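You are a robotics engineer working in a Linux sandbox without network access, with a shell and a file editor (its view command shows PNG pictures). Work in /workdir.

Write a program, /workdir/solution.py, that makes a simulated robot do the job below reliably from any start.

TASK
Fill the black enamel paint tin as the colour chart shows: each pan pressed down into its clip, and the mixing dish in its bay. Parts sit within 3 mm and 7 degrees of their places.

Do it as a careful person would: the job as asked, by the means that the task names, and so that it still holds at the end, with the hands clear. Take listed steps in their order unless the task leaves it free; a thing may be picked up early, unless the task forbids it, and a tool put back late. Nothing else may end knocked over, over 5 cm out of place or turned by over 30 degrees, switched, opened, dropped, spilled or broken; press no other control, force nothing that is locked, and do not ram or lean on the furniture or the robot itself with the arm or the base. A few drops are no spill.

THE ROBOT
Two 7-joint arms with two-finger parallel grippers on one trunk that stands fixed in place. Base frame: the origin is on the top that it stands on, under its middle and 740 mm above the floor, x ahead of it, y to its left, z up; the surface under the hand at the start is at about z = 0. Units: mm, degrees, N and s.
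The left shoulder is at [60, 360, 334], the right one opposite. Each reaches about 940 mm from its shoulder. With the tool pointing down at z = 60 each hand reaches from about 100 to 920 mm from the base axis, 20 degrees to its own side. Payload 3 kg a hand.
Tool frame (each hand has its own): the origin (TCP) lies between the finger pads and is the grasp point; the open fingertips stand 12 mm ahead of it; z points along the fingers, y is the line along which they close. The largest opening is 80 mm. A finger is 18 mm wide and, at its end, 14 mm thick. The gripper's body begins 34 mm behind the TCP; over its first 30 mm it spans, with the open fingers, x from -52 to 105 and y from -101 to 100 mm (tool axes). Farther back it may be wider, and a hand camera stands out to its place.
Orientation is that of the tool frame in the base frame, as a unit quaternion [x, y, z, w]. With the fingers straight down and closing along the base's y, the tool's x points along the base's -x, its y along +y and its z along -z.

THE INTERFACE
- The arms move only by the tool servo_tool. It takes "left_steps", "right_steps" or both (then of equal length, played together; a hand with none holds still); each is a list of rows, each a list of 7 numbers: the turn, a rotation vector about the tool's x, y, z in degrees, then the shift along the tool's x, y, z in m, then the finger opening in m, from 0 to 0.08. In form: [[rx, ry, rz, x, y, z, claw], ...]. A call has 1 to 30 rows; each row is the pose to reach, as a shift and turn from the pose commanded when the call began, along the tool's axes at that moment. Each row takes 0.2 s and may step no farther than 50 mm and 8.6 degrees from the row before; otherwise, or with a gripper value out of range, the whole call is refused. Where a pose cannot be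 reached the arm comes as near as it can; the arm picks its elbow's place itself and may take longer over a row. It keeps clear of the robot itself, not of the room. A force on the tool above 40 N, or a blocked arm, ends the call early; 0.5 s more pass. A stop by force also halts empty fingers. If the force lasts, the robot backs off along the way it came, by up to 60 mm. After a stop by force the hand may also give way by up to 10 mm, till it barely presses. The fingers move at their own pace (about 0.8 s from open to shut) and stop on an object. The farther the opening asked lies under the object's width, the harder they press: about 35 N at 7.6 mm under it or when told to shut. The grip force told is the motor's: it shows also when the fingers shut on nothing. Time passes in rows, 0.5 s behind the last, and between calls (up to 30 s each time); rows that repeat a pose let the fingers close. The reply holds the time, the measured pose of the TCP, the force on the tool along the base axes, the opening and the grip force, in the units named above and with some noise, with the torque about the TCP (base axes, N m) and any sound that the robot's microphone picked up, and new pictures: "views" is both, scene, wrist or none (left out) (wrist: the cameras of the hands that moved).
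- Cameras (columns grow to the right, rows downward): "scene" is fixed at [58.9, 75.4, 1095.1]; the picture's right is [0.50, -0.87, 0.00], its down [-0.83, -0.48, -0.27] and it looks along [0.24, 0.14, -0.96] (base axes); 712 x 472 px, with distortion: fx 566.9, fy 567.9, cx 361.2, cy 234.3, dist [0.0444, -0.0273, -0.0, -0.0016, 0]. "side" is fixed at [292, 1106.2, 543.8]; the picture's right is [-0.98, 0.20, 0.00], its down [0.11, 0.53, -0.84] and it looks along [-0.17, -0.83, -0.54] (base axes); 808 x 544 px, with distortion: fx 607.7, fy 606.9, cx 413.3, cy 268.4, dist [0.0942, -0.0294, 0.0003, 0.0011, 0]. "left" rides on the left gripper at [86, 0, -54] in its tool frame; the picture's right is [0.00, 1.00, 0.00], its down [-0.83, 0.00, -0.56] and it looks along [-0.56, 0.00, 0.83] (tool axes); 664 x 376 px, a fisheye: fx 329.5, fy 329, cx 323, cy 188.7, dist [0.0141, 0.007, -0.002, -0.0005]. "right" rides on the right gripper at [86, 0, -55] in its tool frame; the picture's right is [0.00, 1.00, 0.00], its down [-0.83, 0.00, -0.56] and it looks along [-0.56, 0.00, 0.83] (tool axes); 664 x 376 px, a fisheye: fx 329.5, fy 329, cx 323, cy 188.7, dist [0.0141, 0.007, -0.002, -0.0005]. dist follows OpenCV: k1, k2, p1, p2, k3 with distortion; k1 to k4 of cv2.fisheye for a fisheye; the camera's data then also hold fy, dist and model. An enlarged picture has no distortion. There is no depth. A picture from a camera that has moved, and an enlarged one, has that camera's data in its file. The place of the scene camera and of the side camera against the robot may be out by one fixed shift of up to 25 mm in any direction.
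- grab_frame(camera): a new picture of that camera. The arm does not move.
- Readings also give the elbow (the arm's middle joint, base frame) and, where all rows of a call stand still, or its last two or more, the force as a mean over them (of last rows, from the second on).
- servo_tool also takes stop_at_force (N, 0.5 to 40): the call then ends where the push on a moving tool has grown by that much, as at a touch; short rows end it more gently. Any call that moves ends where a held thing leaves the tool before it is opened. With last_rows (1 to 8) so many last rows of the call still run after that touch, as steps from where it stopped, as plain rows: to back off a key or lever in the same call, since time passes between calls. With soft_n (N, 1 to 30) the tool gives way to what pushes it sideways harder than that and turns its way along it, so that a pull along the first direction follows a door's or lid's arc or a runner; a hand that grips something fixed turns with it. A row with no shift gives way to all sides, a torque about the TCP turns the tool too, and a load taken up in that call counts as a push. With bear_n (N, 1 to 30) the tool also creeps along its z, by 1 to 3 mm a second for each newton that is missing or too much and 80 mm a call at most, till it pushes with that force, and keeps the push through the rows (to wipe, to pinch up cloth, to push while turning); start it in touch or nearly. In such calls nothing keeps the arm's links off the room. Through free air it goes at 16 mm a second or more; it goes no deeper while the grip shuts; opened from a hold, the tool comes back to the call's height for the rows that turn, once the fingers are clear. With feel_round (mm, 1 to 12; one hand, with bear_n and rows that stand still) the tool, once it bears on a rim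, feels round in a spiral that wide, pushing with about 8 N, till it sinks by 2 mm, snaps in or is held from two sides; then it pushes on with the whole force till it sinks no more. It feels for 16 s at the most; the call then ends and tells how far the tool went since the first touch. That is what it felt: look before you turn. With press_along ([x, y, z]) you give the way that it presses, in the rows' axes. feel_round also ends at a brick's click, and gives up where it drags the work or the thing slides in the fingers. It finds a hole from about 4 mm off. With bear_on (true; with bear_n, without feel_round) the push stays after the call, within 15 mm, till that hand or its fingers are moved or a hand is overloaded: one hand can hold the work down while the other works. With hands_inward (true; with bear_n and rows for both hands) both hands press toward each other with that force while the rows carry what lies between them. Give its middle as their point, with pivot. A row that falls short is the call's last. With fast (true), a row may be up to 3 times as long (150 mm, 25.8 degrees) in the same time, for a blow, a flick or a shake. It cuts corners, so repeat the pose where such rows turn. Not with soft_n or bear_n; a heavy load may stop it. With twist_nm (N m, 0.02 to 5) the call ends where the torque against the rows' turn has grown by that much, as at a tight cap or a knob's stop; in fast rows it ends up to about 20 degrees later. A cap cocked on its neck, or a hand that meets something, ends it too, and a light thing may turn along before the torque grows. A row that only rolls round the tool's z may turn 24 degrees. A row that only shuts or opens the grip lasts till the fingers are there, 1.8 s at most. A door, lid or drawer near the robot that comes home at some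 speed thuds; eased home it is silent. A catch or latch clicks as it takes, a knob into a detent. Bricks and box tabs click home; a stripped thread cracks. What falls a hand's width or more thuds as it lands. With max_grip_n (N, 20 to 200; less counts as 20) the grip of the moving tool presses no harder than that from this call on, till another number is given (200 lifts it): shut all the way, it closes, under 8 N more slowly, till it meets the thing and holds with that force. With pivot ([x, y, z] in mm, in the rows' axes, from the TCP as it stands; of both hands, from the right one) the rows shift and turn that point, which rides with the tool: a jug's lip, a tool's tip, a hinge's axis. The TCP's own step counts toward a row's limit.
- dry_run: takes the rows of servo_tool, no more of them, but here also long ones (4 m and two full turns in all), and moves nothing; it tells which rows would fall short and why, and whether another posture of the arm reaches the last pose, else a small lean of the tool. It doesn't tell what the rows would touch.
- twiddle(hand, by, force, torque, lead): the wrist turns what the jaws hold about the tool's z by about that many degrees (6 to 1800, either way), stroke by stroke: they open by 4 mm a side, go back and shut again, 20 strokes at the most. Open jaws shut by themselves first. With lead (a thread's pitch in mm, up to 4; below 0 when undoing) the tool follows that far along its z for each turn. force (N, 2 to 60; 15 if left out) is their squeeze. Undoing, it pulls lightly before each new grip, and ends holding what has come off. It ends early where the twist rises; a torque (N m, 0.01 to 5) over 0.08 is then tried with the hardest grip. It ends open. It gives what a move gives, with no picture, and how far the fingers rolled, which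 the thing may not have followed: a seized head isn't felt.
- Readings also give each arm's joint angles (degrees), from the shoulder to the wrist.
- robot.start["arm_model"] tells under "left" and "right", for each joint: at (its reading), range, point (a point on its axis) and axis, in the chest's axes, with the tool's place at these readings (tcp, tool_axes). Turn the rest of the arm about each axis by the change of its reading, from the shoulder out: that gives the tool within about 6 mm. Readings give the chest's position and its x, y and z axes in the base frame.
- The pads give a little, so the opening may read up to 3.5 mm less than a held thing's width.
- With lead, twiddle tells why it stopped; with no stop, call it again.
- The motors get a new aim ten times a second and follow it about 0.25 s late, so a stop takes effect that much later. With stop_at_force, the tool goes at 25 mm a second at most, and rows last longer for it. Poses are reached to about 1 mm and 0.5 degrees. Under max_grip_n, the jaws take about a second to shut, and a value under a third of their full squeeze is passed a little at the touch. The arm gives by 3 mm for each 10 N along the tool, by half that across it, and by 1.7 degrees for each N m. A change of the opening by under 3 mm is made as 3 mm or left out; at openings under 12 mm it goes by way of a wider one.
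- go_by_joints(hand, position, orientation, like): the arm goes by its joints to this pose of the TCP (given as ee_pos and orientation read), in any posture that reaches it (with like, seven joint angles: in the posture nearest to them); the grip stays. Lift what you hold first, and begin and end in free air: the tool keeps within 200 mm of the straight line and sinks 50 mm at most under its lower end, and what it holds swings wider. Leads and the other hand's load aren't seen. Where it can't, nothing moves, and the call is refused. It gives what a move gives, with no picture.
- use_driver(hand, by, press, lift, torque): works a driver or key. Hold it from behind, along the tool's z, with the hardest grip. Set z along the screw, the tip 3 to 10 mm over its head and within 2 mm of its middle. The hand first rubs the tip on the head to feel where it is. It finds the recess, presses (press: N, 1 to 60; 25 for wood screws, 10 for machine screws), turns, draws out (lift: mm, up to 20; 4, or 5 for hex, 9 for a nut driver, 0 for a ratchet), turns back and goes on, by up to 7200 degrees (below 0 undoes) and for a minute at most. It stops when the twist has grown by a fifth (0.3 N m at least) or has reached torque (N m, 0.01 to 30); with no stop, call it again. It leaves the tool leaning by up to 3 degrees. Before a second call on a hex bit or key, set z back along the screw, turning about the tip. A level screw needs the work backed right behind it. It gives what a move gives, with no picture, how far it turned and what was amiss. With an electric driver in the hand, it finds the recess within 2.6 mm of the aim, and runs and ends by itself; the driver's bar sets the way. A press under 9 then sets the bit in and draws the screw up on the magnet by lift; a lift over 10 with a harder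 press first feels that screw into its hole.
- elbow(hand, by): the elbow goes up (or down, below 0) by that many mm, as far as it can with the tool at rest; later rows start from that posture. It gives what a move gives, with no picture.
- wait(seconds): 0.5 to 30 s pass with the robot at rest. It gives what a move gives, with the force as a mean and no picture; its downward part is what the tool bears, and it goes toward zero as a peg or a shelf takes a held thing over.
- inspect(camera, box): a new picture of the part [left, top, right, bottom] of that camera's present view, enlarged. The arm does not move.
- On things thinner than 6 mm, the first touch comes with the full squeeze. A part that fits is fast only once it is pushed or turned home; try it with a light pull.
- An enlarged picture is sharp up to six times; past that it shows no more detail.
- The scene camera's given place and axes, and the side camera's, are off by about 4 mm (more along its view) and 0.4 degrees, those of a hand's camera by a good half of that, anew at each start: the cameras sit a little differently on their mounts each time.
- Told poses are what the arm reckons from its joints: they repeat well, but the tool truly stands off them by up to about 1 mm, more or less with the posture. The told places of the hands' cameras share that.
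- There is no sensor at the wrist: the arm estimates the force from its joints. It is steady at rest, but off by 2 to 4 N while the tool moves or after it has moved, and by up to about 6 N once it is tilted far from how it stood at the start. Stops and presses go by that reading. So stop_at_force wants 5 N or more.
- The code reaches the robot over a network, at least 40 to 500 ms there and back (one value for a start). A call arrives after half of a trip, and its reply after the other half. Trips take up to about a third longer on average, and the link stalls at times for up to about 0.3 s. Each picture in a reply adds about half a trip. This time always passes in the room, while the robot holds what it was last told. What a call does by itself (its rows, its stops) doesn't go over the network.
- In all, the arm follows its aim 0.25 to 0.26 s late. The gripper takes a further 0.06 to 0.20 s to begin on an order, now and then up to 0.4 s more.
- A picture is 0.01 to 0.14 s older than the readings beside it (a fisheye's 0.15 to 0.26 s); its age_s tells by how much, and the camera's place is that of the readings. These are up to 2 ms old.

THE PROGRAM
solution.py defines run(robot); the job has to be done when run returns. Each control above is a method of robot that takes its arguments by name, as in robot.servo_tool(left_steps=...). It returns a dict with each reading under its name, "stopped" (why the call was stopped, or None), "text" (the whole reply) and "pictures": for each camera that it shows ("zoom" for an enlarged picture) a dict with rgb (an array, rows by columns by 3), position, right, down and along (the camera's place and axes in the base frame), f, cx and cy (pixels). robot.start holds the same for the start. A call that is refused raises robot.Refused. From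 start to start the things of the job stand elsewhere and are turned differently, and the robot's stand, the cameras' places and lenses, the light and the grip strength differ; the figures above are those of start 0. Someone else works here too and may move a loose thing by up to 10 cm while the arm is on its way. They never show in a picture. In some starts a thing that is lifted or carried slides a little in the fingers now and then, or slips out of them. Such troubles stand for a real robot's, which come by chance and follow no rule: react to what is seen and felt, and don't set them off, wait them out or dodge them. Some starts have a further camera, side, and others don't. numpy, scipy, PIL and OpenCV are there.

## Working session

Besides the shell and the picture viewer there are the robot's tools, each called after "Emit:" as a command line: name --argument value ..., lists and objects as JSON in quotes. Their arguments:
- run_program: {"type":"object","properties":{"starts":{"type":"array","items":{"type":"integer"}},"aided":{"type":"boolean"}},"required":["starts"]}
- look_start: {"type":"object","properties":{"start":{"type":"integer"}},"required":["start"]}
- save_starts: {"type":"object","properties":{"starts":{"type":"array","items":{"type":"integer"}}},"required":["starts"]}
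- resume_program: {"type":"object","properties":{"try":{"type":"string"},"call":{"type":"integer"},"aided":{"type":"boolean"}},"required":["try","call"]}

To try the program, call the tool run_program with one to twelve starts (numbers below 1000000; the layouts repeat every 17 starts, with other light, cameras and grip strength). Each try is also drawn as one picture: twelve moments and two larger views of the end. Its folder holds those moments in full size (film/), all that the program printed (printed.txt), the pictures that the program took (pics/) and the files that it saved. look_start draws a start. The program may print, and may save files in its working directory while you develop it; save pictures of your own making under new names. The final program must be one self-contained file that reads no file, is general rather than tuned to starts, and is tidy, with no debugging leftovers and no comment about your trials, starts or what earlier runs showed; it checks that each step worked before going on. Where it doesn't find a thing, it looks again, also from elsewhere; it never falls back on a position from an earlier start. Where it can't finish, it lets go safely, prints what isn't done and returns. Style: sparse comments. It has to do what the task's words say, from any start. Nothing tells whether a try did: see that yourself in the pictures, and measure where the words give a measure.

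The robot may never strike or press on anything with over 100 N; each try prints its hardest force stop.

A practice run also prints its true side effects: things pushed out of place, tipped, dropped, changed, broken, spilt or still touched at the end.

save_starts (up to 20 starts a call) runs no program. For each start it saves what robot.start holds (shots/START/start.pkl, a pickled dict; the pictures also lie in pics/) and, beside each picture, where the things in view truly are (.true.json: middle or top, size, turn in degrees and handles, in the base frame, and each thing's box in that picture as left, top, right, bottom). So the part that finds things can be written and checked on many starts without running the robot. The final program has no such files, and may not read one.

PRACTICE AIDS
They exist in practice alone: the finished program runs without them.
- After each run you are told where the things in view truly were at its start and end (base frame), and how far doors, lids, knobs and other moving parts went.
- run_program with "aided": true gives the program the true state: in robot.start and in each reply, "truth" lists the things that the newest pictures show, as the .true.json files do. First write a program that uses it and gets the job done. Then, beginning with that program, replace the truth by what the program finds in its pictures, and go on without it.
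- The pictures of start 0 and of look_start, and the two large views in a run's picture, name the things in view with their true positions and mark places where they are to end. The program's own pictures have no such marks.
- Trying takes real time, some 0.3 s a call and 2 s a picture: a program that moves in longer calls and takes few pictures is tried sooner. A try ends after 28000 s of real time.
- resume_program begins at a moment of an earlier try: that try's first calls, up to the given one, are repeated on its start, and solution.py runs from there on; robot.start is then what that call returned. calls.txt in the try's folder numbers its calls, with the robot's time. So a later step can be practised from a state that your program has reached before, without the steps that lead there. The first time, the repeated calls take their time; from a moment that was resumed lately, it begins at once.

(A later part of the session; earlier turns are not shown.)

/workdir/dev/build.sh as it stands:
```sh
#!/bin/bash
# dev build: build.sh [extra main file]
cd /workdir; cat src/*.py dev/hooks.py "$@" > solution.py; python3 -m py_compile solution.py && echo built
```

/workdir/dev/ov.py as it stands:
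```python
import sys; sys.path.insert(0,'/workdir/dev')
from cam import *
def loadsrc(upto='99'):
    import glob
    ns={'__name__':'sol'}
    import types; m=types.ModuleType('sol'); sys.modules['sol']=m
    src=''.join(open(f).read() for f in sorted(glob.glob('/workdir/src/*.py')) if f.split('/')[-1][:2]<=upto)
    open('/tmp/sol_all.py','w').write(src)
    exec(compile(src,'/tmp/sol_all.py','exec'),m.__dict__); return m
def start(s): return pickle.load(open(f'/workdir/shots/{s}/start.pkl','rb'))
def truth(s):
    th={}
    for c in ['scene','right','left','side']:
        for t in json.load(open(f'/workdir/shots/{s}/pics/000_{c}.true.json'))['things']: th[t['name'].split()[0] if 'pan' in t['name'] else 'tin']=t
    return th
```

```bash
cd /workdir && cat src/60_hand.py src/70_bench.py
```

```text
# ---------------------------------------------------------------- driving a hand

LENS = np.array([86.0, 0.0, -54.0])
PARK = np.array([0, -35, 0, 105, 0, 110, -45.0])


class Trouble(Exception):
    """A step did not work; the job looks again and goes on."""


class Hand:
    def __init__(self, robot, room, name):
        self.robot, self.room, self.name, self.arm = robot, room, name, room.arms[name]
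        self.note(robot.start)
        self.aim, self.asked = self.tool, 80.0
        self.part = self.held = self.span = None
        self.camera = robot.start['pictures'].get(name) or robot.grab_frame(camera=name)['pictures'][name]
        view = View(self.camera)
        self.mount = self.tool.inverse() @ Pose(view.origin, view.axes)
        self.lens_shift = np.zeros(3)

    def note(self, reply):
        self.tool = Pose(np.array(reply[self.name + '_ee_pos'], float),
                         Rotation.from_quat(reply[self.name + '_orientation']).as_matrix())
        self.width = reply[self.name + '_gripper_width']
        self.joints = self.room.joints[self.name] = np.array(reply[self.name + '_joint angles'], float)
        log('   ', round(reply['time'], 1), self.name[0], self.tool.centre.round(2), 'w', self.width, 'F', reply[self.name + '_ft_force'], reply['stopped'] or '', reply.get('sound') or '')
        return reply['stopped']

    def rows(self, goal, step):
        change = self.aim.inverse() @ goal
        twist = Rotation.from_matrix(change.R).as_rotvec(degrees=True)
        count = int(np.clip(np.ceil(max(norm(change.centre) / step, norm(twist) / 5)), 1, 27))
        return [np.r_[twist * k / count, change.centre * k / count / 1000, self.asked / 1000].tolist()
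                for k in range(1, count + 1)]

    def reaches(self, goal):
        text = self.robot.dry_run(**{self.name + '_steps': self.rows(goal, 15)})['text']
        if 'fall short' in text: log('dry', text[-200:])
        return 'fall short' not in text

    def glide(self, goal, step=10.0, hold=0, **options):
        """A straight move; gives the reason where it was stopped."""
        rows = self.rows(goal, step)
        stopped = self.note(self.robot.servo_tool(**{self.name + '_steps': rows + rows[-1:] * hold}, **options))
        if stopped:
            way = goal.centre - self.aim.centre
            goal = goal.moved(way * ((self.tool.centre - goal.centre) @ way) / max(way @ way, 1e-6))
        self.aim = goal if norm(goal.centre - self.tool.centre) < 6 else self.tool
        return stopped

    def move(self, goal, step=10.0, **options):
        if stopped := self.glide(goal, step, **options):
            raise Trouble(f'the {self.name} hand was stopped: {stopped}')

    def grip(self, opening):
        if abs(opening - self.asked) > 0.1 or abs(opening - self.width) > 1.5:
            self.asked = opening
            self.glide(self.aim)

    def holds(self):
        return self.width > self.asked + 3

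    def load(self):
        """Points on the underside of the held part."""
        if self.part is not None:
            points = self.held(sheet(np.zeros(3), self.part.size[:2], self.part.size[0] / 2).reshape(-1, 3))
            return np.c_[points, np.full(len(points), 2.0)]

    def travel(self, goal):
        """Goes to a posture by a clear way; tells whether it got there."""
        path = self.room.route(self.arm, self.joints, np.array(goal, float), self.width, self.load())
        if path is None: log('no route', self.name, self.joints.round(), np.round(goal))
        for stop in path or ():
            hops = int(np.abs((stop - self.joints) * [1, 1, 1, 1, 0.7, 0.7, 0.3]).max() / 55) + 1
            if not all(self.hop(q) for q in np.linspace(self.joints, stop, hops + 1)[1:]):
                self.room.refused.append((self.name, goal))
                return False
        return path is not None

    def hop(self, q, splits=2):
        goal = Pose(*(values[0] for values in self.arm.tool(q)))
        try:
            reply = self.robot.go_by_joints(hand=self.name, position=goal.centre.tolist(), like=q.tolist(),
                                            orientation=Rotation.from_matrix(goal.R).as_quat().tolist())
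        except self.robot.Refused as refusal:
            log('refused', self.name, q.round(), 'from', self.joints.round(), splits)
            return splits > 0 and self.hop((self.joints + q) / 2, splits - 1) and self.hop(q, splits - 1)
        stopped = self.note(reply)
        self.aim = self.tool if stopped else goal
        if stopped:
            raise Trouble(f'the {self.name} arm was stopped: {stopped}')
        return True

    def park(self):
        return np.abs(self.joints - PARK).max() < 8 or self.travel(PARK)

    def picture(self, points=None):
        """A picture of the hand's camera, enlarged to the given points if there are any."""
        if points is None:
            picture = self.robot.grab_frame(camera=self.name)['pictures'][self.name]
        else:
            whole, lens = View(self.camera), self.tool @ self.mount
            whole.origin, whole.axes = lens(lens.R.T @ self.tool.R @ self.lens_shift), lens.R
            at = whole.pixels(points).reshape(-1, 2)
            low = np.clip(at.min(0), 0, whole.size - 40)
            box = np.r_[low, np.clip(at.max(0), low + 40, whole.size)]
            picture = self.robot.inspect(camera=self.name, box=[int(side) for side in box])['pictures']['zoom']
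        view = View(picture, self.tool.R @ self.lens_shift)
        view.tool = self.tool
        finger = np.array([[x, y + self.width / 2, z] for x in (-5, 0, 5) for z in range(8, -36, -4)
                           for y in np.array([5, 8, 12]) + np.clip(-0.7 * (z + 5), 0, 12)], float)
        finger = self.tool(np.concatenate([finger, finger * [1, -1, 1]]))
        view.hide(np.concatenate([np.c_[finger, np.full(len(finger), 6)], self.room.robot_balls()]))
        keep(self, view, picture)
        return view

    def calibrate(self, views):
        """Finds where the camera truly sits from the finger pads in its pictures, and corrects them."""
        own = []
        for view in views:
            if view.fisheye is not None:
                own.append(copy(view))
                own[-1].origin, own[-1].axes = view.tool.local(view.origin), view.tool.R.T @ view.axes
                own[-1].hidden = 0 * view.hidden
        pose = Pose(np.zeros(3), np.eye(3))
        for spread, finest in ((6, 1), (2, 0.1)):
            pose, _ = pads(self.width).fit(own, pose, spread * np.eye(3), [], finest=finest)
        self.lens_shift -= pose.centre
        log('lens', self.name, self.lens_shift.round(2))
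        for view in views:
            view.origin = view.origin - view.tool.R @ pose.centre

    def face(self, spot, distances=(380, 440, 500), slants=(0, 12, 24, 36), yaws=range(0, 360, 30)):
        """Brings the camera to where it shows a spot; tells whether it got there."""
        options = list(product(distances, slants, yaws))
        distance, slant, _ = np.array(options, float).T
        axes = np.array([pointing_down(yaw, 24 - tilt) for _, tilt, yaw in options])
        sight = np.array([turn('z', yaw) @ turn('y', -tilt) @ -UP for _, tilt, yaw in options]) * distance[:, None]
        q, index = self.arm.postures(spot - sight - axes @ LENS, axes)
        cost = self.arm.strain(q) + (slant / 3 + distance / 30)[index] + np.abs(q - self.joints).max(1) / 30
        tries = 0
        for k in np.argsort(cost):
            line = spot - sight[index[k]] * np.linspace(0.07, 0.92, 20)[None, :, None]
            if (not self.room.was_refused(self.arm, q[k]) and not self.room.shadowed(self.arm, q[[k]], line)[0]
                    and self.room.clearance(self.arm, q[[k]], self.width, self.load())[0] > 10):
                if self.travel(q[k]):
                    return True
                if (tries := tries + 1) == 4:
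                    break
        return False


# ---------------------------------------------------------------- what lies where

SPOTS = {'right': [(490, 60), (490, -170), (400, -400), (230, -400), (290, -170), (90, -170), (100, 40), (80, 190),
                   (290, 60)],
         'left': [(80, 530), (80, 740), (290, 740), (490, 740), (490, 520), (290, 520), (290, 290), (490, 290)]}


class Bench:
    """Keeps track of the tin, the chart and the loose parts."""

    def __init__(self, robot):
        chest = np.array(robot.start['chest position'])
        self.room = Room({name: Arm(name, robot.start['arm_model'][name], chest) for name in SPOTS})
        self.hands = {name: Hand(robot, self.room, name) for name in SPOTS}
        self.hand = self.hands['right']
        self.clutter = Clutter()
        self.tin = self.chart = self.paints = None
        self.loose, self.filled, self.wholes, self.area = [], set(), [], []

    def use(self, hand):
        self.hand = hand
        if not self.hands[self.room.mate(hand.arm).name].park():
            raise Trouble('the idle arm could not make way')
        return hand

    def place(self, index):
        return Pose(self.tin(PLACES[index]), self.tin.R)

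    def refresh(self):
        """Tells the planner where the things are now."""
        solids = self.room.solids
        for key in [key for key in solids if isinstance(key, Part)]:
            del solids[key]
        solids.update({part: [part.pose.solid(part.size, margin=0.5)] for part in self.loose})
        if self.tin:
            solids['tin'] = [self.tin.solid((263, 124, 21.5), rounding=8)]
            solids['lid'] = [self.tin.solid((264, 125, 21.5), (0, 125, 0), rounding=8)]
        if self.chart:
            ridge = self.chart[0]([0, 297, 0])
            back = Pose(ridge, turn('z', yaw_of(self.chart[0].R)) @ turn('x', -59.5))
            solids['chart'] = [Solid(self.chart[0]([0, 148.5, 0]), (420, 297, 3), self.chart[0].R, margin=3),
                               Solid(back([0, 148.5, 0]), (420, 297, 3), back.R, margin=8)]

    def view_spot(self, hand, spot, size=320, **options):
        """A whole and an enlarged picture from above a spot."""
        spot = np.array([*spot[:2], 10.0])
        if not hand.face(spot, **options):
            log('no view', spot)
            return []
        return [hand.picture(), hand.picture(sheet(spot, (size, size), size / 2, turn('z', yaw_of(hand.tool.R))))]

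    def read_chart(self, hand, y):
        if hand.face(np.array([560, y, 120.0]), (430,), (40, 50), (-15, 0, 15)):
            found = find_chart(hand.picture())
            log('chart', found and (found[0].centre.round(), round(found[2], 2)))
            if found and (not self.chart or found[2] > self.chart[2]):
                self.chart = found

    def survey(self):
        """Looks over the whole bench with both hands, staying high above what is not yet known."""
        self.room.solids['unseen'] = [Solid((500, 0, 80), (1200, 3000, 160)), Solid((750, 0, 145), (500, 3000, 290))]
        for hand in self.hands.values():
            hand.glide(Pose(np.array([min(hand.aim.centre[0], 440), hand.aim.centre[1], 370]), hand.aim.R), 40)
        views = []
        for name, y in (('right', 30), ('left', 330)):
            hand = self.use(self.hands[name])
            own = [view for spot in SPOTS[name] for view in self.view_spot(hand, spot)]
            hand.calibrate(own)
            views += own
            self.read_chart(hand, y)
        for y in (180, 480, -120, 260, 100):
            if not self.chart or self.chart[2] < 0.55:
                self.read_chart(self.use(self.hands['left' if y > 100 else 'right']), y)
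        self.study(views)

    def study(self, views):
        self.wholes += [view for view in views if view.fisheye is not None]
        score, tin = find_tin([view for view in views if view.fisheye is not None])
        if score > 0.35:
            self.tin = TIN.settle(views, tin, 3, 1.5)[0]
            self.tin.centre[2] = 0
        log('tin', round(score, 2), tin and (self.tin.centre.round(1), round(yaw_of(self.tin.R), 1)))
        self.loose = []
        for view in views:
            if view.fisheye is None:
                self.clutter.add_rims(view)
                self.take_in(view, view.slide(view.origin + view.axes[:, 2], 10), 420)
        seen = [part.pose.centre for part in self.loose] + [self.tin(PLACES[0]), self.tin(PLACES[BAY])] * bool(self.tin)
        self.area += seen
        self.map_clutter()

    def is_inside(self, spots, margin=0.0):
        """Whether places lie amid the things seen, and so on the bench."""
        sides = ConvexHull(np.array(self.area)[:, :2], qhull_options='QJ').equations
        return (spots[..., :2] @ sides[:, :2].T + sides[:, 2]).max(-1) < margin

    def map_clutter(self):
        self.refresh()
        if self.chart and self.tin:
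            solids = self.room.solids
            solids.pop('unseen', None)
            flat = [solid for key in solids.keys() - {'chart', 'bases'} for solid in solids[key] if max(solid.half) < 200]
            self.clutter.carve(self.wholes, flat, solids['chart'])
            self.clutter.update()
            self.room.clutter = self.clutter

    def take_in(self, view, spot, size, afresh=False):
        """Adds the parts that a picture shows; afresh, it also drops those that it should show and doesn't."""
        found = find_pans(view, spot, size)
        score, dish = find_dish(view, spot, size)
        if score > 0.62:
            found.append(Part(dish, blur=blur_at(view, dish)))
        found = [part for part in found if not any(self.is_at(part, index) for index in self.filled)]
        for old in self.loose[:]:
            same = [new for new in found if new.size is old.size and norm(new.pose.centre - old.pose.centre) < 14]
            if same and not afresh and old.blur < same[0].blur:
                found.remove(same[0])
            elif same or (afresh and np.abs(old.pose.centre - spot)[:2].max() < size / 2 - 20
                          and view.sees(sheet(old.pose(12 * UP), old.size[:2] + 12, 4, old.pose.R)).all()):
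                self.loose.remove(old)
        self.loose += found
        self.refresh()

    def seated(self):
        return [self.place(index).solid(DISH_SIZE if index == BAY else PAN_SIZE + [1, 1, 0]) for index in self.filled]

    def measure(self, view, part, shift):
        """Fits a part anew near where it is known to lie; tells whether it is there."""
        others = [other.pose.solid(other.size) for other in self.loose if other is not part]
        pose, _ = part.shape.settle([view], part.pose, shift, 8, 0, others, 0.8)
        pose, met = part.shape.settle([view], pose, 1.5, 2, 7, others, 0.1)
        level = min((0, TRAY), key=lambda level: abs(level - pose.centre[2]))
        log('sight', part.pose.centre.round(1), pose.centre.round(2), round(yaw_of(pose.R), 1), len(met), met.mean().round(2))
        if len(met) < 0.7 * len(part.shape.sign) or met.mean() < 0.55:
            return False
        if abs(level - pose.centre[2]) < 2.5:
            pose, _ = part.shape.settle([view], Pose(view.slide(pose(12 * UP), level + 12) - 12 * UP, pose.R), 1, 1, 0, others, 0.1)
        part.pose, part.blur = pose, blur_at(view, pose)
        return True

    def sight(self, hand, part):
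        """Measures a part from close by, and its neighbours with it."""
        view = hand.picture(sheet(part.pose(12 * UP), part.size[:2] + 50, 10, part.pose.R))
        if not self.measure(view, part, 7):
            raise Trouble('the part is not where it was')
        for other in self.loose:
            if other is not part and norm(other.pose.centre - part.pose.centre) < 60:
                self.measure(view, other, 4)
        self.refresh()

    def sight_tin(self, hand, index):
        view = hand.picture(sheet(self.place(index).centre, (100, 130), 10, self.tin.R))
        covers = self.seated() + [(hand.tool @ hand.held).solid(hand.part.size + 2)]
        tin, met = TIN.settle([view], self.tin, 4, 1.5, 0, covers, 0.1)
        log('tin', tin.centre.round(2), round(yaw_of(tin.R), 2), len(met), met.mean().round(2))
        if len(met) < 6 or met.mean() < 0.38:
            raise Trouble('the tin is not where it was')
        self.tin = tin
        self.refresh()

    def sight_held(self, hand):
        """Finds whether the part has slid in the fingers."""
        pose, shape = hand.tool @ hand.held, DISH if hand.part.colour is None else HELD_PAN
        view = hand.picture(sheet(pose(6 * UP), hand.part.size[:2] + 25, 5, pose.R))
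        view.hidden &= hand.part.colour is None
        top, closing = Pose(pose(12 * UP), pose.R), hand.tool.R[:, 1]
        sight = (top.centre - view.origin) / norm(top.centre - view.origin)
        shifts = np.array([np.cross(sight, closing), sight])
        near, met = shape.fit([view], pose, [*shifts, closing], [2 * closing], finest=0.1)
        fits = [shape.fit([view], Pose(top.centre - 12 * R[:, 2], R), [*5 * shifts, closing], [7 * closing], finest=0.1)
                for R in Rotation.from_rotvec(np.outer((0, -12, 12, -24, 24), closing), degrees=True).as_matrix() @ pose.R]
        far, best = max(fits, key=lambda fit: fit[1].sum())
        def show(p): return (hand.tool.R.T @ (p.centre - pose.centre)).round(1), round(Rotation.from_matrix(p.R @ pose.R.T).as_rotvec(degrees=True) @ closing, 1)
        log('held', *show(near), met.mean().round(2), *show(far), best.mean().round(2), 'SLID' * int(best.mean() > met.mean() + 0.08))
        if best.mean() > met.mean() + 0.08:
            hand.held = hand.tool.inverse() @ far

    def look_about(self, spot):
        for hand in sorted(self.hands.values(), key=lambda hand: hand is not self.hand):
            if views := self.view_spot(self.use(hand), spot, 280, distances=(300, 360, 420)):
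                self.take_in(views[1], spot, 300, afresh=True)
                return

    def search(self, attempt):
        shift = turn('z', 135 * attempt)[:2, 0] * 70
        for name, spots in SPOTS.items():
            for spot in spots:
                if len(self.wanted()) + len(self.filled) < len(PLACES):
                    self.hand = self.hands[name]
                    self.look_about(np.r_[spot + shift, 0])

    def check(self):
        self.view_spot(self.hand, self.tin.centre, 280, distances=(260, 320, 380))
        return True

    def is_at(self, part, index):
        return (part.colour is None) == (index == BAY) and norm(self.place(index).local(part.pose.centre)[:2]) < 9

    def wanted(self):
        """The loose parts by their places in the tin."""
        pans = [part for part in self.loose if part.colour is not None]
        empty = [index for index in range(BAY) if index not in self.filled]
        parts = {BAY: part for part in self.loose if part.colour is None and BAY not in self.filled}
        if pans and empty:
            gaps = colour_gaps([pan.colour for pan in pans], self.chart[1][empty]).clip(max=0.3) ** 2
            parts.update({empty[j]: pans[i] for i, j in zip(*linear_sum_assignment(gaps)) if gaps[i, j] < 0.2 ** 2})
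        return dict(sorted(parts.items()))
```

```bash
cd /workdir && cat src/80_plan.py src/90_job.py
```

```text
# ---------------------------------------------------------------- choosing grasps

DEPTH = 5.2
PAD = sheet(np.array([0, 0, 2.7]), (18, 19), 0.5, turn('x', 90)).reshape(-1, 3)
LENGTHWISE, ANY_WAY = (0, 180), (0, 90, 180, 270)
EASY, LEANING = (0, 10), (0, 10, -10, 20, -20, 30, 40, 50)


@dataclass(frozen=True)
class Grasp:
    """Spin 0 and 180 close along the part's length; the shift is toward the hand's back."""
    spin: float
    lean: float
    shift: float = 0.0

    def tool(self, pose, height, depth=DEPTH):
        yaw = yaw_of(pose.R) + self.spin
        R = pointing_down(yaw, self.lean)
        pad = PAD @ R.T
        low = pad[:, 2].min()
        middle = pad[pad[:, 2] <= low + max(depth, 0.3)].mean(0) * [1, 1, 0]
        return Pose(pose.centre - middle + (height - depth - low) * UP + turn('z', yaw)[:, 0] * self.shift, R)

    def cost(self):
        return (self.lean / 12) ** 2 + abs(self.shift)


def grasps(spins, leans, shifts=(0,)):
    return [Grasp(*option) for option in product(spins, leans, shifts)]


def hover(tool):
    return tool.moved(12 * UP - 30 * tool.R[:, 2])


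@dataclass
class Reach:
    cost: float
    choice: int
    posture: np.ndarray


class Planner:
    def __init__(self, bench):
        self.bench, self.room = bench, bench.room
        self.failures = []

    def gaps(self, hand, tools, q, opening, ignore):
        """Follows the poses from the given postures; gives the new ones and their clearance."""
        near, ok = hand.arm.solve(np.array([t.centre for t in tools]), np.array([t.R for t in tools]), q, 25, 0.3)
        gap = self.room.clearance(hand.arm, near, opening, ignore=ignore, other=PARK)
        return near, np.where(ok & (np.abs(near - q).max(1) < 35), gap, -1)

    def reaches(self, hand, tools, opening, ignore):
        """The postures from which the hand can come down to each pose, best first."""
        near_base = self.room.hand_gaps(tools, opening, ignore) < 0
        loosely = (*ignore, 'bases')
        hovers = [hover(tool) for tool in tools]
        fit = np.flatnonzero((self.room.hand_gaps(tools, opening, loosely) > 0) & (self.room.hand_gaps(hovers, opening, ignore) > 0))
        if not len(fit):
            return []
        q, index = hand.arm.postures([tools[k].centre for k in fit], [tools[k].R for k in fit])
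        index, gap, strain = fit[index], np.full(len(q), 30.0), hand.arm.strain(q)
        for poses in (tools, [tool.moved(12 * UP) for tool in tools], hovers):
            q, index, gap, strain = (values[gap > 0] for values in (q, index, gap, strain))
            if not len(q):
                return []
            q, here = self.gaps(hand, [poses[k] for k in index], q, opening, ignore if poses is hovers else loosely)
            gap = np.minimum(gap, here)
        failed = [sum(name == hand.name and norm(tools[k].centre - old.centre) < 10
                      and norm((tools[k].R - old.R).ravel()) < 0.4 for name, old in self.failures) for k in index]
        cost = (np.maximum(strain, hand.arm.strain(q)) + 14 * np.exp(-gap / 2) + np.abs(q - hand.joints).max(1) / 60
                + 10 * near_base[index] + 15 * np.array(failed))
        return [Reach(cost[k], index[k], q[k]) for k in np.argsort(cost)
                if gap[k] > 0 and not self.room.was_refused(hand.arm, q[k])]

    def ways(self, hand, part, options, pose, opening, depth=DEPTH, ignore=None):
        """The same for grasps of a part in some pose."""
        tools = [grasp.tool(pose, part.size[2], depth) for grasp in options]
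        found = [Reach(reach.cost + options[reach.choice].cost(), options[reach.choice], reach.posture)
                 for reach in self.reaches(hand, tools, opening, ignore or (part,))]
        return sorted(found, key=lambda reach: reach.cost)

    def picks(self, hand, part, options, pose=None):
        found = [reach for across in {grasp.spin % 180 for grasp in options}
                 for reach in self.ways(hand, part, [grasp for grasp in options if grasp.spin % 180 == across],
                                        pose or part.pose, part.span(across) + 4)]
        return sorted(found, key=lambda reach: reach.cost)

    def direct(self, hand, part, index, options, pose=None):
        """Picks after which the same grasp can put the part in its place."""
        picks = self.picks(hand, part, options, pose)
        ways = list({Grasp(spin, pick.choice.lean, pick.choice.shift) for pick in picks for spin in LENGTHWISE})
        tools = [way.tool(self.bench.place(index), part.size[2]) for way in ways]
        ends = {}
        for reach in self.reaches(hand, tools, part.span(0) + 5, ('tin',))[::-1] if ways else ():
            ends[ways[reach.choice].lean, ways[reach.choice].shift] = reach.cost
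        return sorted((Reach(pick.cost + ends[key], pick.choice, pick.posture) for pick in picks
                       if (key := (pick.choice.lean, pick.choice.shift)) in ends), key=lambda reach: reach.cost)

    def free(self, part, centres):
        """How far each place on the bench is from everything but the part itself."""
        points = centres * [1, 1, 0] + 6 * UP
        gaps = [solid.distance(points) for key, solids in self.room.solids.items() if key not in (part, 'bases')
                for solid in solids]
        return np.min(gaps + [self.bench.clutter.distance(points)], 0)

    def landings(self, part, near):
        """Open places amid the work to put a part down, the nearest first."""
        spots = sheet(np.array([300, 150, 0.0]), (360, 800), 20).reshape(-1, 3)
        spots = spots[self.bench.is_inside(spots) & (self.free(part, spots) > norm(part.size[:2]) / 2 + 22)]
        while len(spots):
            spot = spots[np.argmin(norm(spots - near) - 2 * self.free(part, spots).clip(max=70))]
            spots = spots[norm(spots - spot) > 70]
            yield spot

    def staged(self, hand, part, index, grasp):
        """A pose to put the part down in with this grasp, from which it can go straight to its place."""
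        for spot in islice(self.landings(part, (part.pose.centre + self.bench.place(index).centre) / 2), 10):
            poses = [Pose(spot, turn('z', yaw)) for yaw in range(0, 360, 45)]
            tools = [grasp.tool(pose, part.size[2]) for pose in poses]
            good = [reach.choice for reach in self.reaches(hand, tools, part.span(grasp.spin) + 5, (part,))
                    if reach.cost < 25]
            for choice, taker in product(list(dict.fromkeys(good))[:2], self.bench.hands.values()):
                if any(reach.cost < 60 for reach in self.direct(taker, part, index, grasps(LENGTHWISE, LEANING), poses[choice])):
                    return poses[choice]
        return None

    def slides(self, hand, part, pose):
        """Ways to set the shut fingers on a part and draw it to a pose."""
        found = []
        for leans, shifts in (((0, 20, -20, 40), (0,)), ((30, 50, 57), (0, 5))):
            for reach in self.ways(hand, part, grasps(range(0, 360, 15), leans, shifts), part.pose, 0, 0)[:12]:
                tools = [reach.choice.tool(part.pose.moved((pose.centre - part.pose.centre) * share), part.size[2], 0)
                         for share in (0.33, 0.67, 1)]
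                postures = np.tile(reach.posture, (4, 1))
                if self.gaps(hand, tools + [hover(tools[-1])], postures, 0, (part, 'bases'))[1].min() > 0:
                    found.append(reach)
        return sorted(found, key=lambda reach: reach.cost)

    def pulled(self, part):
        """A nearby pose to slide the part to, where it can be grasped."""
        edge = sheet(np.zeros(3), part.size[:2], part.size[0] / 4).reshape(-1, 3)
        now = self.free(part, part.pose(edge)).min()
        for distance in (15, 30, 50, 75, 105):
            poses = []
            for way in (turn('z', yaw)[:, 0] * distance for yaw in range(0, 360, 30)):
                gaps = self.free(part, part.pose(edge) + np.linspace(0.1, 1, 10)[:, None, None] * way).min(1)
                if gaps.min() > min(now - 0.5, 3) and self.bench.is_inside(part.pose.centre + way, 25):
                    poses.append(part.pose.moved(way))
            found = [(picks[0].cost, pose) for pose, hand in product(poses, self.bench.hands.values())
                     if (picks := self.picks(hand, part, grasps(ANY_WAY, LEANING), pose)) and picks[0].cost < 22]
            if found:
                return min(found, key=lambda pair: pair[0])[1]
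        return None


# ---------------------------------------------------------------- the job

NUDGES = [(0, 0), (0, 0), (0.9, 0), (-0.9, 0), (0, 1.2), (0, -1.2), (1.8, 0), (-1.8, 0)]


class Job:
    def __init__(self, robot):
        self.bench = Bench(robot)
        self.planner = Planner(self.bench)
        self.attempt = None

    def approach(self, hand, reaches):
        self.bench.use(hand)
        for reach in reaches[:5]:
            if hand.travel(reach.posture):
                return reach.choice
        raise Trouble('there is no way to get there')

    def come_down(self, hand, part, reaches, opening, depth):
        """Goes over a part, measures it and gives the tool's pose for the grasp."""
        hand.grip(opening)
        grasp = self.approach(hand, reaches)
        self.attempt = (hand.name, grasp.tool(part.pose, part.size[2], depth))
        self.bench.sight(hand, part)
        for shift in (0, 1.5, -1.5):
            tool = Grasp(grasp.spin, grasp.lean, grasp.shift + shift).tool(part.pose, part.size[2], depth)
            if self.planner.gaps(hand, [tool], hand.joints[None], opening, (part, 'bases'))[1][0] > 0 and hand.reaches(tool):
                hand.move(tool.moved(12 * UP), hold=1)
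                return tool
        raise Trouble('there is no room for the fingers')

    def pick(self, hand, part, picks):
        span = part.span(picks[0].choice.spin)
        picks = [pick for pick in picks if (pick.choice.spin - picks[0].choice.spin) % 180 == 0]
        tool = self.come_down(hand, part, picks, span + 4, DEPTH)
        hand.move(tool, 2, hold=1, stop_at_force=7)
        hand.grip(span - 8)
        if not span - 3.5 < hand.width < span + 1.5:
            hand.grip(span + 4)
            raise Trouble('the fingers did not close on the part')
        hand.part, hand.held, hand.span = part, tool.inverse() @ part.pose, span
        self.bench.loose.remove(part)
        self.bench.refresh()
        hand.move(tool.moved(12 * UP), 4)
        hand.move(hover(tool))
        if not hand.holds():
            raise Trouble('the part was lost')

    def carry(self, hand, poses, ignore=()):
        """Takes the held part over one of the poses and tells which."""
        tools = [pose @ hand.held.inverse() for pose in poses]
        choice = self.approach(hand, self.planner.reaches(hand, tools, hand.span + 5, ignore))
        self.attempt = (hand.name, tools[choice])
        if not hand.holds():
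            raise Trouble('the part was lost')
        return choice

    def release(self, hand):
        """Eases off any push, lets go and lifts the fingers clear."""
        rest = Pose(hand.aim.centre * [1, 1, 0] + hand.tool.centre[2] * UP, hand.aim.R)
        if rest.centre[2] > hand.aim.centre[2] + 1:
            hand.glide(rest, 3)
        hand.grip(hand.span + 5)
        part, hand.part = hand.part, None
        part.pose = hand.tool @ hand.held
        hand.move(rest.moved(12 * UP), 4)
        return part

    def insert(self, hand, index):
        bench = self.bench
        spin = LENGTHWISE[self.carry(hand, [bench.place(index).moved(spin=spin) for spin in LENGTHWISE], ('tin',))]
        for nudge in NUDGES:
            bench.sight_tin(hand, index)
            bench.sight_held(hand)
            seat = bench.place(index)
            tool = seat.moved(seat.R[:, :2] @ nudge, spin) @ hand.held.inverse()
            if self.planner.gaps(hand, [tool], hand.joints[None], hand.span, ('tin', 'bases'))[1][0] < 0 or not hand.reaches(tool):
                raise Trouble('the place is out of reach')
            hand.move(tool.moved(17 * UP), hold=2)
            for below, force in ((2, 8), (9, 20)):
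                hand.glide(tool.moved(-below * UP), 1.2, stop_at_force=force)
                height = hand.tool.centre[2] - tool.centre[2]
                log('seat', index, nudge, force, (hand.tool.centre - tool.centre).round(2))
                if height > 8:
                    raise Trouble('something lies in the place')
                if height < 1.5:
                    break
            if height < 2.5 and hand.holds():
                break
            hand.move(tool.moved(17 * UP), 4)
            hand.move(hover(tool))
            if not hand.holds():
                raise Trouble('the part was lost')
        else:
            raise Trouble('the part does not go in')
        self.release(hand)
        if index != BAY:
            self.press(hand, seat)
        bench.filled.add(index)
        hand.move(hover(tool))

    def press(self, hand, seat):
        """Presses a pan home with a fingertip on each end, and feels that it is down."""
        hand.grip(16)
        if hand.holds():
            hand.grip(hand.span + 5)
            raise Trouble('the pan stands up between the fingers')
        pad = PAD @ hand.aim.R.T
        tip = pad[pad[:, 2] < pad[:, 2].min() + 0.6].mean(0)
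        touch = Pose(seat(12 * UP) - [*tip[:2], pad[:, 2].min()], hand.aim.R)
        hand.move(touch.moved(5 * UP), 4)
        hand.glide(touch.moved(-16 * UP), 1.2, stop_at_force=28)
        height = hand.tool.centre[2] - touch.centre[2]
        log('press', (hand.tool.centre - touch.centre).round(2))
        hand.move(touch.moved(6 * UP), 4)
        if abs(height) > 1.8:
            raise Trouble('the pan is not down in its clip')

    def set_down(self, hand, poses):
        pose = poses[self.carry(hand, poses)]
        self.bench.sight_held(hand)
        tool = pose @ hand.held.inverse()
        hand.move(tool.moved(16 * UP))
        hand.glide(tool.moved(-5 * UP), 1.5, stop_at_force=6)
        if hand.tool.centre[2] - tool.centre[2] > TRAY + 2:
            raise Trouble('something is in the way')
        part = self.release(hand)
        part.pose = Pose(part.pose.centre, turn('z', yaw_of(part.pose.R)))
        self.bench.loose.append(part)
        self.bench.refresh()
        hand.move(hover(hand.aim.moved(-12 * UP)))

    def slide(self, hand, part, reaches, way):
        """Draws a part out of a tight spot under the shut fingertips."""
        tool = self.come_down(hand, part, reaches, 0, 0)
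        if not hand.glide(tool.moved(-4 * UP), 1, stop_at_force=5):
            raise Trouble('the part was not under the fingers')
        touch = Pose(tool.centre * [1, 1, 0] + (hand.tool.centre[2] - 2) * UP, tool.R)
        hand.move(touch, 1)
        hand.move(touch.moved(way), 2, hold=2)
        hand.move(touch.moved(way + 12 * UP), 4)
        hand.move(hover(touch.moved(way)))
        part.pose = part.pose.moved(way)
        self.bench.refresh()

    def advance(self, parts):
        """Does the easiest thing that brings one of the parts on; tells whether there was any."""
        planner = self.planner
        hands = sorted(self.bench.hands.values(), key=lambda hand: hand is not self.bench.hand)
        for options, limit in ((grasps(LENGTHWISE, EASY), 20), (grasps(LENGTHWISE, LEANING), 26),
                               (grasps(LENGTHWISE, LEANING, (0, -3, 3)), 38)):
            for hand, (index, part) in product(hands, parts.items()):
                picks = planner.direct(hand, part, index, options)
                if picks and picks[0].cost < limit:
                    log('== direct', index, hand.name, picks[0].choice, round(picks[0].cost), part.pose.centre.round(1))
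                    self.pick(hand, part, picks)
                    self.insert(hand, index)
                    return True
        for limit in (25, 90):
            for index, part in parts.items():
                found = [(picks, hand) for hand in hands
                         if (picks := planner.picks(hand, part, grasps(ANY_WAY, LEANING, (0, -4, 4))))]
                for picks, hand in sorted(found, key=lambda pair: pair[0][0].cost):
                    if picks[0].cost < limit and (pose := planner.staged(hand, part, index, picks[0].choice)):
                        log('== stage', index, hand.name, picks[0].choice, round(picks[0].cost), part.pose.centre.round(1), pose.centre)
                        self.pick(hand, part, [pick for pick in picks if pick.choice.lean == picks[0].choice.lean])
                        self.set_down(hand, [pose, pose.moved(spin=180)])
                        return True
                if pose := planner.pulled(part):
                    for hand in hands:
                        if (reaches := planner.slides(hand, part, pose)) and reaches[0].cost < limit + 15:
                            log('== slide', index, hand.name, reaches[0].choice, round(reaches[0].cost), part.pose.centre.round(1), pose.centre)
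                            self.slide(hand, part, reaches, pose.centre - part.pose.centre)
                            return True
        return False

    def recover(self):
        """Lifts the hand, puts down what it still holds and looks at where it was."""
        bench, hand = self.bench, self.bench.hand
        spot = hand.tool.centre
        if spot[2] < 50:
            hand.glide(hand.tool.moved(14 * UP), 4)
            hand.glide(hover(hand.aim.moved(-6 * UP)))
        if hand.part and hand.holds():
            for landing in islice(self.planner.landings(hand.part, spot), 6):
                try:
                    self.set_down(hand, [Pose(landing, turn('z', yaw)) for yaw in range(0, 360, 30)])
                    break
                except Trouble:
                    hand.glide(hover(hand.aim) if hand.tool.centre[2] < 50 else hand.aim)
                    if not hand.holds():
                        break
        if not hand.holds():
            hand.part = None
        bench.look_about(spot)

    def fill(self):
        bench, searches, troubled = self.bench, 0, False
        for _ in range(90):
            try:
                if troubled:
                    troubled = False
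                    self.recover()
                parts = bench.wanted()
                pans = {index: part for index, part in parts.items() if index != BAY}
                lacking = len(parts) + len(bench.filled) < len(PLACES)
                if len(bench.filled) == len(PLACES):
                    if bench.check():
                        return
                elif lacking and (not pans or not bench.filled) and searches < (4 if bench.filled else 1):
                    searches += 1
                    bench.search(searches)
                elif not (self.advance(pans) or self.advance({BAY: parts[BAY]} if BAY in parts else {})):
                    return
            except Trouble as trouble:
                log('TROUBLE', trouble)
                if too_many(): return
                self.planner.failures += [self.attempt] * bool(self.attempt)
                self.attempt, troubled = None, True


def run(robot):
    job = Job(robot)
    job.bench.survey()
    job.fill()
    for hand in job.bench.hands.values():
        hand.park()
    print('not done:', sorted(set(range(17)) - job.bench.filled))
```

```bash
cd /workdir && bash dev/build.sh && cat dev/t_plan.py && cat dev/ins.py && cat dev/kv.py
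```

```text
built
import sys,time; sys.path.insert(0,'dev')
from kv import *
from fake import Fake
from multiprocessing import Pool
cv2.setNumThreads(1)
np.set_printoptions(suppress=True,linewidth=200)
S=loadsrc('80')
ORDER='lemon orange scarlet rose violet cobalt sky teal lime forest ochre sienna maroon grey black white dish'.split()
def bench(s):
    S.log=lambda *a:None
    B=S.Bench(Fake(S,s)); d=pickle.load(open(f'/tmp/bench{s}.pkl','rb'))
    B.tin,B.chart,B.loose=d['tin'],d['chart'],d['loose']; B.clutter.rims,B.clutter.tops=d['rims'],d['tops']; B.clutter.update(); B.room.clutter=B.clutter; B.refresh()
    B.area=[p.pose.centre for p in B.loose]
    return B
def job(s):
    B=bench(s); P=S.Planner(B); t=time.time(); out=[]
    for k,p in B.wanted().items():
        def best(f):
            r=[(x[0].cost,h.name,x[0].choice) for h in B.hands.values() if (x:=f(h))]
            return min(r,key=lambda a:a[0]) if r else None
        def fm(b): return f'{b[1][0]}{b[0]:.0f}/{b[2].spin},{b[2].lean},{b[2].shift}'
        b=best(lambda h:P.direct(h,p,k,S.grasps(S.LENGTHWISE,S.EASY)))
        if b and b[0]<25: continue
        b=best(lambda h:P.direct(h,p,k,S.grasps(S.LENGTHWISE,S.LEANING,(0,-3,3))))
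        if b and b[0]<38: continue
        c=best(lambda h:P.picks(h,p,S.grasps(S.ANY_WAY,S.LEANING,(0,-4,4))))
        txt=f'{ORDER[k]}{p.pose.centre[:2].round()}:{b and fm(b)}'
        if c:
            st=P.staged(B.hands[c[1]],p,k,c[2]); txt+=f' STAGE {fm(c)}'+('' if st else ' NOWHERE')
        if not c or c[0]>25:
            pl=P.pulled(p); txt+=f' PULL {pl and (pl.centre-p.pose.centre)[:2].round()}'
            if pl: e=best(lambda h:P.slides(h,p,pl)); txt+=f' by {e and fm(e)}'
        out.append(txt)
    print(s,round(time.time()-t),'; '.join(out),flush=True)
if __name__=='__main__':
  with Pool(2) as P: R=P.map(job,eval(sys.argv[1]) if len(sys.argv)>1 else (0,1,2,3,6,7,9,11,14,16),1)
# ins.py RUN...: one line per insertion
import sys,re
def nums(s): return [float(x) for x in re.findall(r'-?\d+\.?\d*(?:e-?\d+)?',s.replace('float64',''))]
for run in sys.argv[1:]:
    print('--',run); cur=''; k=0
    for l in open(f'/workdir/runs/{run}/log.txt'):
        if l.startswith('picture'): k=int(l.split()[1])
        elif l.startswith('=='):
            if 'S' in cur: print(cur)
            w=l.split(); n=nums(l); cur=f'{w[1][:3]} {w[2]:>2} {w[3][0]} L{n[2]:.0f} k{k+1}'
        elif l.startswith('sight'): n=nums(l); cur+=f' pz{n[9]-n[6]:.1f}'
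        elif l.startswith('lens'): print(l.strip())
        elif l.startswith('tin ['): n=nums(l); cur+=f' | tz{n[2]:.1f} m{n[5]}' if cur.count('|')<3 else ''
        elif l.startswith('seat'): n=nums(l); cur+=f' S{n[-1]:.1f}'
        elif l.startswith('press'): n=nums(l); cur+=f' P{n[2]:.1f}'
        elif l.startswith('TROUBLE'): cur+=' !'+l[12:30].strip()
    if 'S' in cur: print(cur)
import sys; sys.path.insert(0,'/workdir/dev')
from ov import *
from mont import mont
import glob
def kload(S,f):
    d=pickle.load(open(f,'rb')); p=d['pic']; p['rgb']=cv2.imdecode(p['rgb'],1)[...,::-1].copy()
    v=S.View(p); v.hidden=np.unpackbits(d['hidden'])[:v.hidden.size].reshape(v.hidden.shape); v.d=d; v.f=f
    v.origin,v.axes=d['origin'],d['vaxes']
    return v
def kall(S,run): return [kload(S,f) for f in sorted(glob.glob(f'/workdir/runs/{run}/k*.pkl'))]
def show(v):
    im=v.rgb.copy(); c,_=cv2.findContours(v.hidden,cv2.RETR_LIST,cv2.CHAIN_APPROX_NONE); cv2.drawContours(im,c,-1,(255,0,255),1)
    cv2.putText(im,v.f.split('/')[-1][:-4]+v.d['hand'][0],(4,24),0,.8,(255,255,0),2)
    return im[...,::-1]
if __name__=='__main__':
    S=loadsrc('30'); run=sys.argv[1]; cols=int(sys.argv[2]); w=int(sys.argv[3])
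    ks=eval(sys.argv[4])
    mont([show(kload(S,f'/workdir/runs/{run}/k{k:03d}.pkl')) for k in ks],'/workdir/v/t.png',cols,w)
import copy
def tool(v):
    v=copy.copy(v); A=v.d['axes']; v.origin=A.T@(v.d['origin']-v.d['place']); v.axes=A.T@v.d['vaxes']; v.hidden=v.hidden*0; return v
def calib(S,vs,verbose=False):
    for h in ('left','right'):
        ws=[tool(v) for v in vs if v.d['hand']==h and v.fisheye is not None]; sh=S.pads(ws[0].d['width']); I=S.Pose(np.zeros(3),np.eye(3))
        def f(ws):
            p,_=sh.fit(ws,I,6*np.eye(3),[],finest=1); return sh.fit(ws,p,2*np.eye(3),[],finest=.1)
        p,m=f(ws[:8])
        if verbose: print(h,(-p.centre).round(2),m.mean().round(2),np.std([f([w])[0].centre for w in ws],0).round(2))
        for v in vs:
            if v.d['hand']==h: v.origin=v.d['origin']-v.d['axes']@p.centre
```

Emit:
run_program --starts '[9,6,14,0]'

```text
start 9: the program ran to its end; ended at 1421 s after 1097 calls; force stops 1, the hardest at 40 N; side effects: none; picture: runs/014_start9/film.png
truly, at the start (base frame, mm): black enamel paint tin middle [310.0, 264.0, 11.0], turned -91.0 degrees; lemon watercolour pan middle [294.0, 507.0, 12.0], turned 6.0 degrees; orange watercolour pan middle [270.0, 679.0, 6.0], turned 164.0 degrees; scarlet watercolour pan middle [229.0, 29.0, 12.0], turned 82.0 degrees; rose watercolour pan middle [191.0, 218.0, 6.0], turned -121.0 degrees; violet watercolour pan middle [100.0, 106.0, 6.0], turned 95.0 degrees; cobalt watercolour pan middle [315.0, -1.0, 12.0], turned -153.0 degrees; sky watercolour pan middle [93.0, 8.0, 6.0], turned 28.0 degrees; teal watercolour pan middle [380.0, 515.0, 6.0], turned -33.0 degrees; lime watercolour pan middle [376.0, 447.0, 6.0], turned 13.0 degrees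; forest watercolour pan middle [473.0, 66.0, 6.0], turned 28.0 degrees; ochre watercolour pan middle [481.0, 658.0, 6.0], turned -85.0 degrees; sienna watercolour pan middle [211.0, 522.0, 12.0], turned -15.0 degrees; maroon watercolour pan middle [400.0, -25.0, 12.0], turned 56.0 degrees; grey watercolour pan middle [298.0, 598.0, 12.0], turned 16.0 degrees; black watercolour pan middle [230.0, -24.0, 12.0], turned 169.0 degrees
truly, at the end (base frame, mm): black enamel paint tin middle [310.0, 264.0, 11.0], turned -91.0 degrees; lemon watercolour pan middle [336.0, 373.0, 14.0], turned 89.0 degrees; orange watercolour pan middle [336.0, 350.0, 14.0], turned -91.0 degrees; scarlet watercolour pan middle [335.0, 328.0, 14.0], turned 89.0 degrees; rose watercolour pan middle [335.0, 305.0, 14.0], turned -91.0 degrees; violet watercolour pan middle [335.0, 283.0, 14.0], turned 89.0 degrees; cobalt watercolour pan middle [335.0, 259.0, 14.0], turned 89.0 degrees; sky watercolour pan middle [335.0, 237.0, 14.0], turned -91.0 degrees; teal watercolour pan middle [334.0, 215.0, 14.0], turned -91.0 degrees; lime watercolour pan middle [286.0, 373.0, 14.0], turned 89.0 degrees; forest watercolour pan middle [285.0, 350.0, 14.0], turned -91.0 degrees; ochre watercolour pan middle [285.0, 328.0, 14.0], turned -91.0 degrees; sienna watercolour pan middle [285.0, 305.0, 14.0], turned -91.0 degrees; maroon watercolour pan middle [132.0, 195.0, 6.0], turned 179.0 degrees; grey watercolour pan middle [285.0, 260.0, 14.0], turned -91.0 degrees; black watercolour pan middle [284.0, 238.0, 14.0], turned 89.0 degrees
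not done: [12, 16]

start 6: the program ran to its end; ended at 1100 s after 702 calls; force stops 2, the hardest at 40 N; side effects: none; picture: runs/014_start6/film.png
truly, at the start (base frame, mm): black enamel paint tin middle [300.0, 202.0, 11.0], turned 165.0 degrees; lemon watercolour pan middle [406.0, 564.0, 6.0], turned 149.0 degrees; orange watercolour pan middle [419.0, 501.0, 6.0], turned 90.0 degrees; scarlet watercolour pan middle [283.0, -100.0, 12.0], turned 1.0 degrees; rose watercolour pan middle [339.0, 548.0, 6.0], turned -84.0 degrees; violet watercolour pan middle [252.0, -155.0, 12.0], turned 35.0 degrees; cobalt watercolour pan middle [362.0, -269.0, 6.0], turned -171.0 degrees; sky watercolour pan middle [158.0, -244.0, 6.0], turned -176.0 degrees; teal watercolour pan middle [249.0, 563.0, 6.0], turned 5.0 degrees; lime watercolour pan middle [121.0, 519.0, 6.0], turned 52.0 degrees; forest watercolour pan middle [181.0, -101.0, 6.0], turned 177.0 degrees; ochre watercolour pan middle [290.0, 500.0, 12.0], turned -165.0 degrees; sienna watercolour pan middle [419.0, 387.0, 6.0], turned -124.0 degrees; maroon watercolour pan middle [95.0, -145.0, 6.0], turned -156.0 degrees; grey watercolour pan middle [477.0, 303.0, 6.0], turned 20.0 degrees; black watercolour pan middle [467.0, 58.0, 6.0], turned 66.0 degrees
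truly, at the end (base frame, mm): black enamel paint tin middle [299.0, 202.0, 11.0], turned 165.0 degrees; lemon watercolour pan middle [397.0, 149.0, 14.0], turned 165.0 degrees; orange watercolour pan middle [376.0, 155.0, 14.0], turned -15.0 degrees; scarlet watercolour pan middle [355.0, 161.0, 14.0], turned -15.0 degrees; rose watercolour pan middle [332.0, 167.0, 14.0], turned -15.0 degrees; violet watercolour pan middle [310.0, 173.0, 14.0], turned 165.0 degrees; cobalt watercolour pan middle [289.0, 179.0, 14.0], turned 165.0 degrees; sky watercolour pan middle [267.0, 185.0, 14.0], turned 165.0 degrees; teal watercolour pan middle [245.0, 190.0, 14.0], turned -15.0 degrees; lime watercolour pan middle [411.0, 198.0, 14.0], turned -15.0 degrees; forest watercolour pan middle [390.0, 203.0, 14.0], turned 165.0 degrees; ochre watercolour pan middle [368.0, 209.0, 14.0], turned -15.0 degrees; sienna watercolour pan middle [346.0, 215.0, 14.0], turned 165.0 degrees; maroon watercolour pan middle [324.0, 221.0, 14.0], turned 165.0 degrees; grey watercolour pan middle [302.0, 227.0, 14.0], turned -15.0 degrees; black watercolour pan middle [280.0, 233.0, 14.0], turned 165.0 degrees
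not done: [5]

start 14: the program ran to its end; ended at 898 s after 609 calls; force stops 0; side effects: none; picture: runs/014_start14/film.png
truly, at the start (base frame, mm): black enamel paint tin middle [292.0, 357.0, 11.0], turned -78.0 degrees; lemon watercolour pan middle [164.0, 286.0, 6.0], turned 176.0 degrees; orange watercolour pan middle [393.0, 590.0, 6.0], turned -109.0 degrees; scarlet watercolour pan middle [444.0, 129.0, 6.0], turned 1.0 degrees; rose watercolour pan middle [394.0, 541.0, 6.0], turned -81.0 degrees; violet watercolour pan middle [574.0, 79.0, 6.0], turned -54.0 degrees; cobalt watercolour pan middle [277.0, -37.0, 6.0], turned -8.0 degrees; sky watercolour pan middle [326.0, 31.0, 12.0], turned -112.0 degrees; teal watercolour pan middle [353.0, 763.0, 6.0], turned 18.0 degrees; lime watercolour pan middle [130.0, 544.0, 6.0], turned -82.0 degrees; forest watercolour pan middle [336.0, 177.0, 12.0], turned 75.0 degrees; ochre watercolour pan middle [431.0, 648.0, 6.0], turned 140.0 degrees; sienna watercolour pan middle [322.0, 632.0, 12.0], turned -164.0 degrees; maroon watercolour pan middle [246.0, 163.0, 12.0], turned -101.0 degrees; grey watercolour pan middle [22.0, 696.0, 6.0], turned -84.0 degrees; black watercolour pan middle [401.0, -50.0, 6.0], turned -123.0 degrees
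truly, at the end (base frame, mm): black enamel paint tin middle [293.0, 358.0, 11.0], turned -78.0 degrees; lemon watercolour pan middle [169.0, 285.0, 6.0], turned 176.0 degrees; orange watercolour pan middle [299.0, 447.0, 14.0], turned -78.0 degrees; scarlet watercolour pan middle [304.0, 425.0, 14.0], turned 102.0 degrees; rose watercolour pan middle [309.0, 403.0, 14.0], turned -78.0 degrees; violet watercolour pan middle [313.0, 381.0, 14.0], turned -78.0 degrees; cobalt watercolour pan middle [318.0, 359.0, 14.0], turned 102.0 degrees; sky watercolour pan middle [323.0, 337.0, 14.0], turned -78.0 degrees; teal watercolour pan middle [353.0, 763.0, 6.0], turned 18.0 degrees; lime watercolour pan middle [245.0, 459.0, 14.0], turned -78.0 degrees; forest watercolour pan middle [250.0, 437.0, 14.0], turned -78.0 degrees; ochre watercolour pan middle [255.0, 415.0, 14.0], turned 102.0 degrees; sienna watercolour pan middle [260.0, 393.0, 14.0], turned 102.0 degrees; maroon watercolour pan middle [264.0, 370.0, 14.0], turned 102.0 degrees; grey watercolour pan middle [22.0, 696.0, 6.0], turned -84.0 degrees; black watercolour pan middle [274.0, 327.0, 14.0], turned -78.0 degrees
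not done: [0, 1, 5, 7, 13, 16]

start 0: the program ran to its end; ended at 934 s after 619 calls; force stops 0; side effects: none; picture: runs/014_start0/film.png
truly, at the start (base frame, mm): black enamel paint tin middle [301.0, 264.0, 11.0], turned -97.0 degrees; lemon watercolour pan middle [371.0, 437.0, 6.0], turned -129.0 degrees; orange watercolour pan middle [387.0, 541.0, 6.0], turned 117.0 degrees; scarlet watercolour pan middle [348.0, 63.0, 12.0], turned -91.0 degrees; rose watercolour pan middle [382.0, 592.0, 6.0], turned -86.0 degrees; violet watercolour pan middle [226.0, -80.0, 12.0], turned -26.0 degrees; cobalt watercolour pan middle [174.0, -173.0, 6.0], turned -64.0 degrees; sky watercolour pan middle [448.0, 95.0, 6.0], turned -129.0 degrees; teal watercolour pan middle [108.0, 605.0, 6.0], turned -154.0 degrees; lime watercolour pan middle [236.0, 562.0, 12.0], turned -33.0 degrees; forest watercolour pan middle [537.0, -60.0, 6.0], turned -81.0 degrees; ochre watercolour pan middle [258.0, 679.0, 6.0], turned 36.0 degrees; sienna watercolour pan middle [422.0, 441.0, 6.0], turned -78.0 degrees; maroon watercolour pan middle [83.0, -21.0, 6.0], turned -144.0 degrees; grey watercolour pan middle [229.0, 507.0, 12.0], turned -160.0 degrees; black watercolour pan middle [270.0, -196.0, 6.0], turned -174.0 degrees
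truly, at the end (base frame, mm): black enamel paint tin middle [301.0, 264.0, 11.0], turned -98.0 degrees; lemon watercolour pan middle [340.0, 368.0, 14.0], turned -98.0 degrees; orange watercolour pan middle [337.0, 346.0, 14.0], turned 82.0 degrees; scarlet watercolour pan middle [334.0, 324.0, 14.0], turned -98.0 degrees; rose watercolour pan middle [331.0, 301.0, 14.0], turned 82.0 degrees; violet watercolour pan middle [328.0, 279.0, 14.0], turned 82.0 degrees; cobalt watercolour pan middle [325.0, 257.0, 14.0], turned 82.0 degrees; sky watercolour pan middle [322.0, 234.0, 14.0], turned -98.0 degrees; teal watercolour pan middle [319.0, 212.0, 14.0], turned 82.0 degrees; lime watercolour pan middle [290.0, 375.0, 14.0], turned 82.0 degrees; forest watercolour pan middle [287.0, 352.0, 14.0], turned 82.0 degrees; ochre watercolour pan middle [284.0, 330.0, 14.0], turned -98.0 degrees; sienna watercolour pan middle [281.0, 308.0, 14.0], turned -98.0 degrees; maroon watercolour pan middle [278.0, 286.0, 14.0], turned 82.0 degrees; grey watercolour pan middle [275.0, 264.0, 14.0], turned 82.0 degrees; black watercolour pan middle [272.0, 241.0, 14.0], turned -98.0 degrees
not done: []
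```

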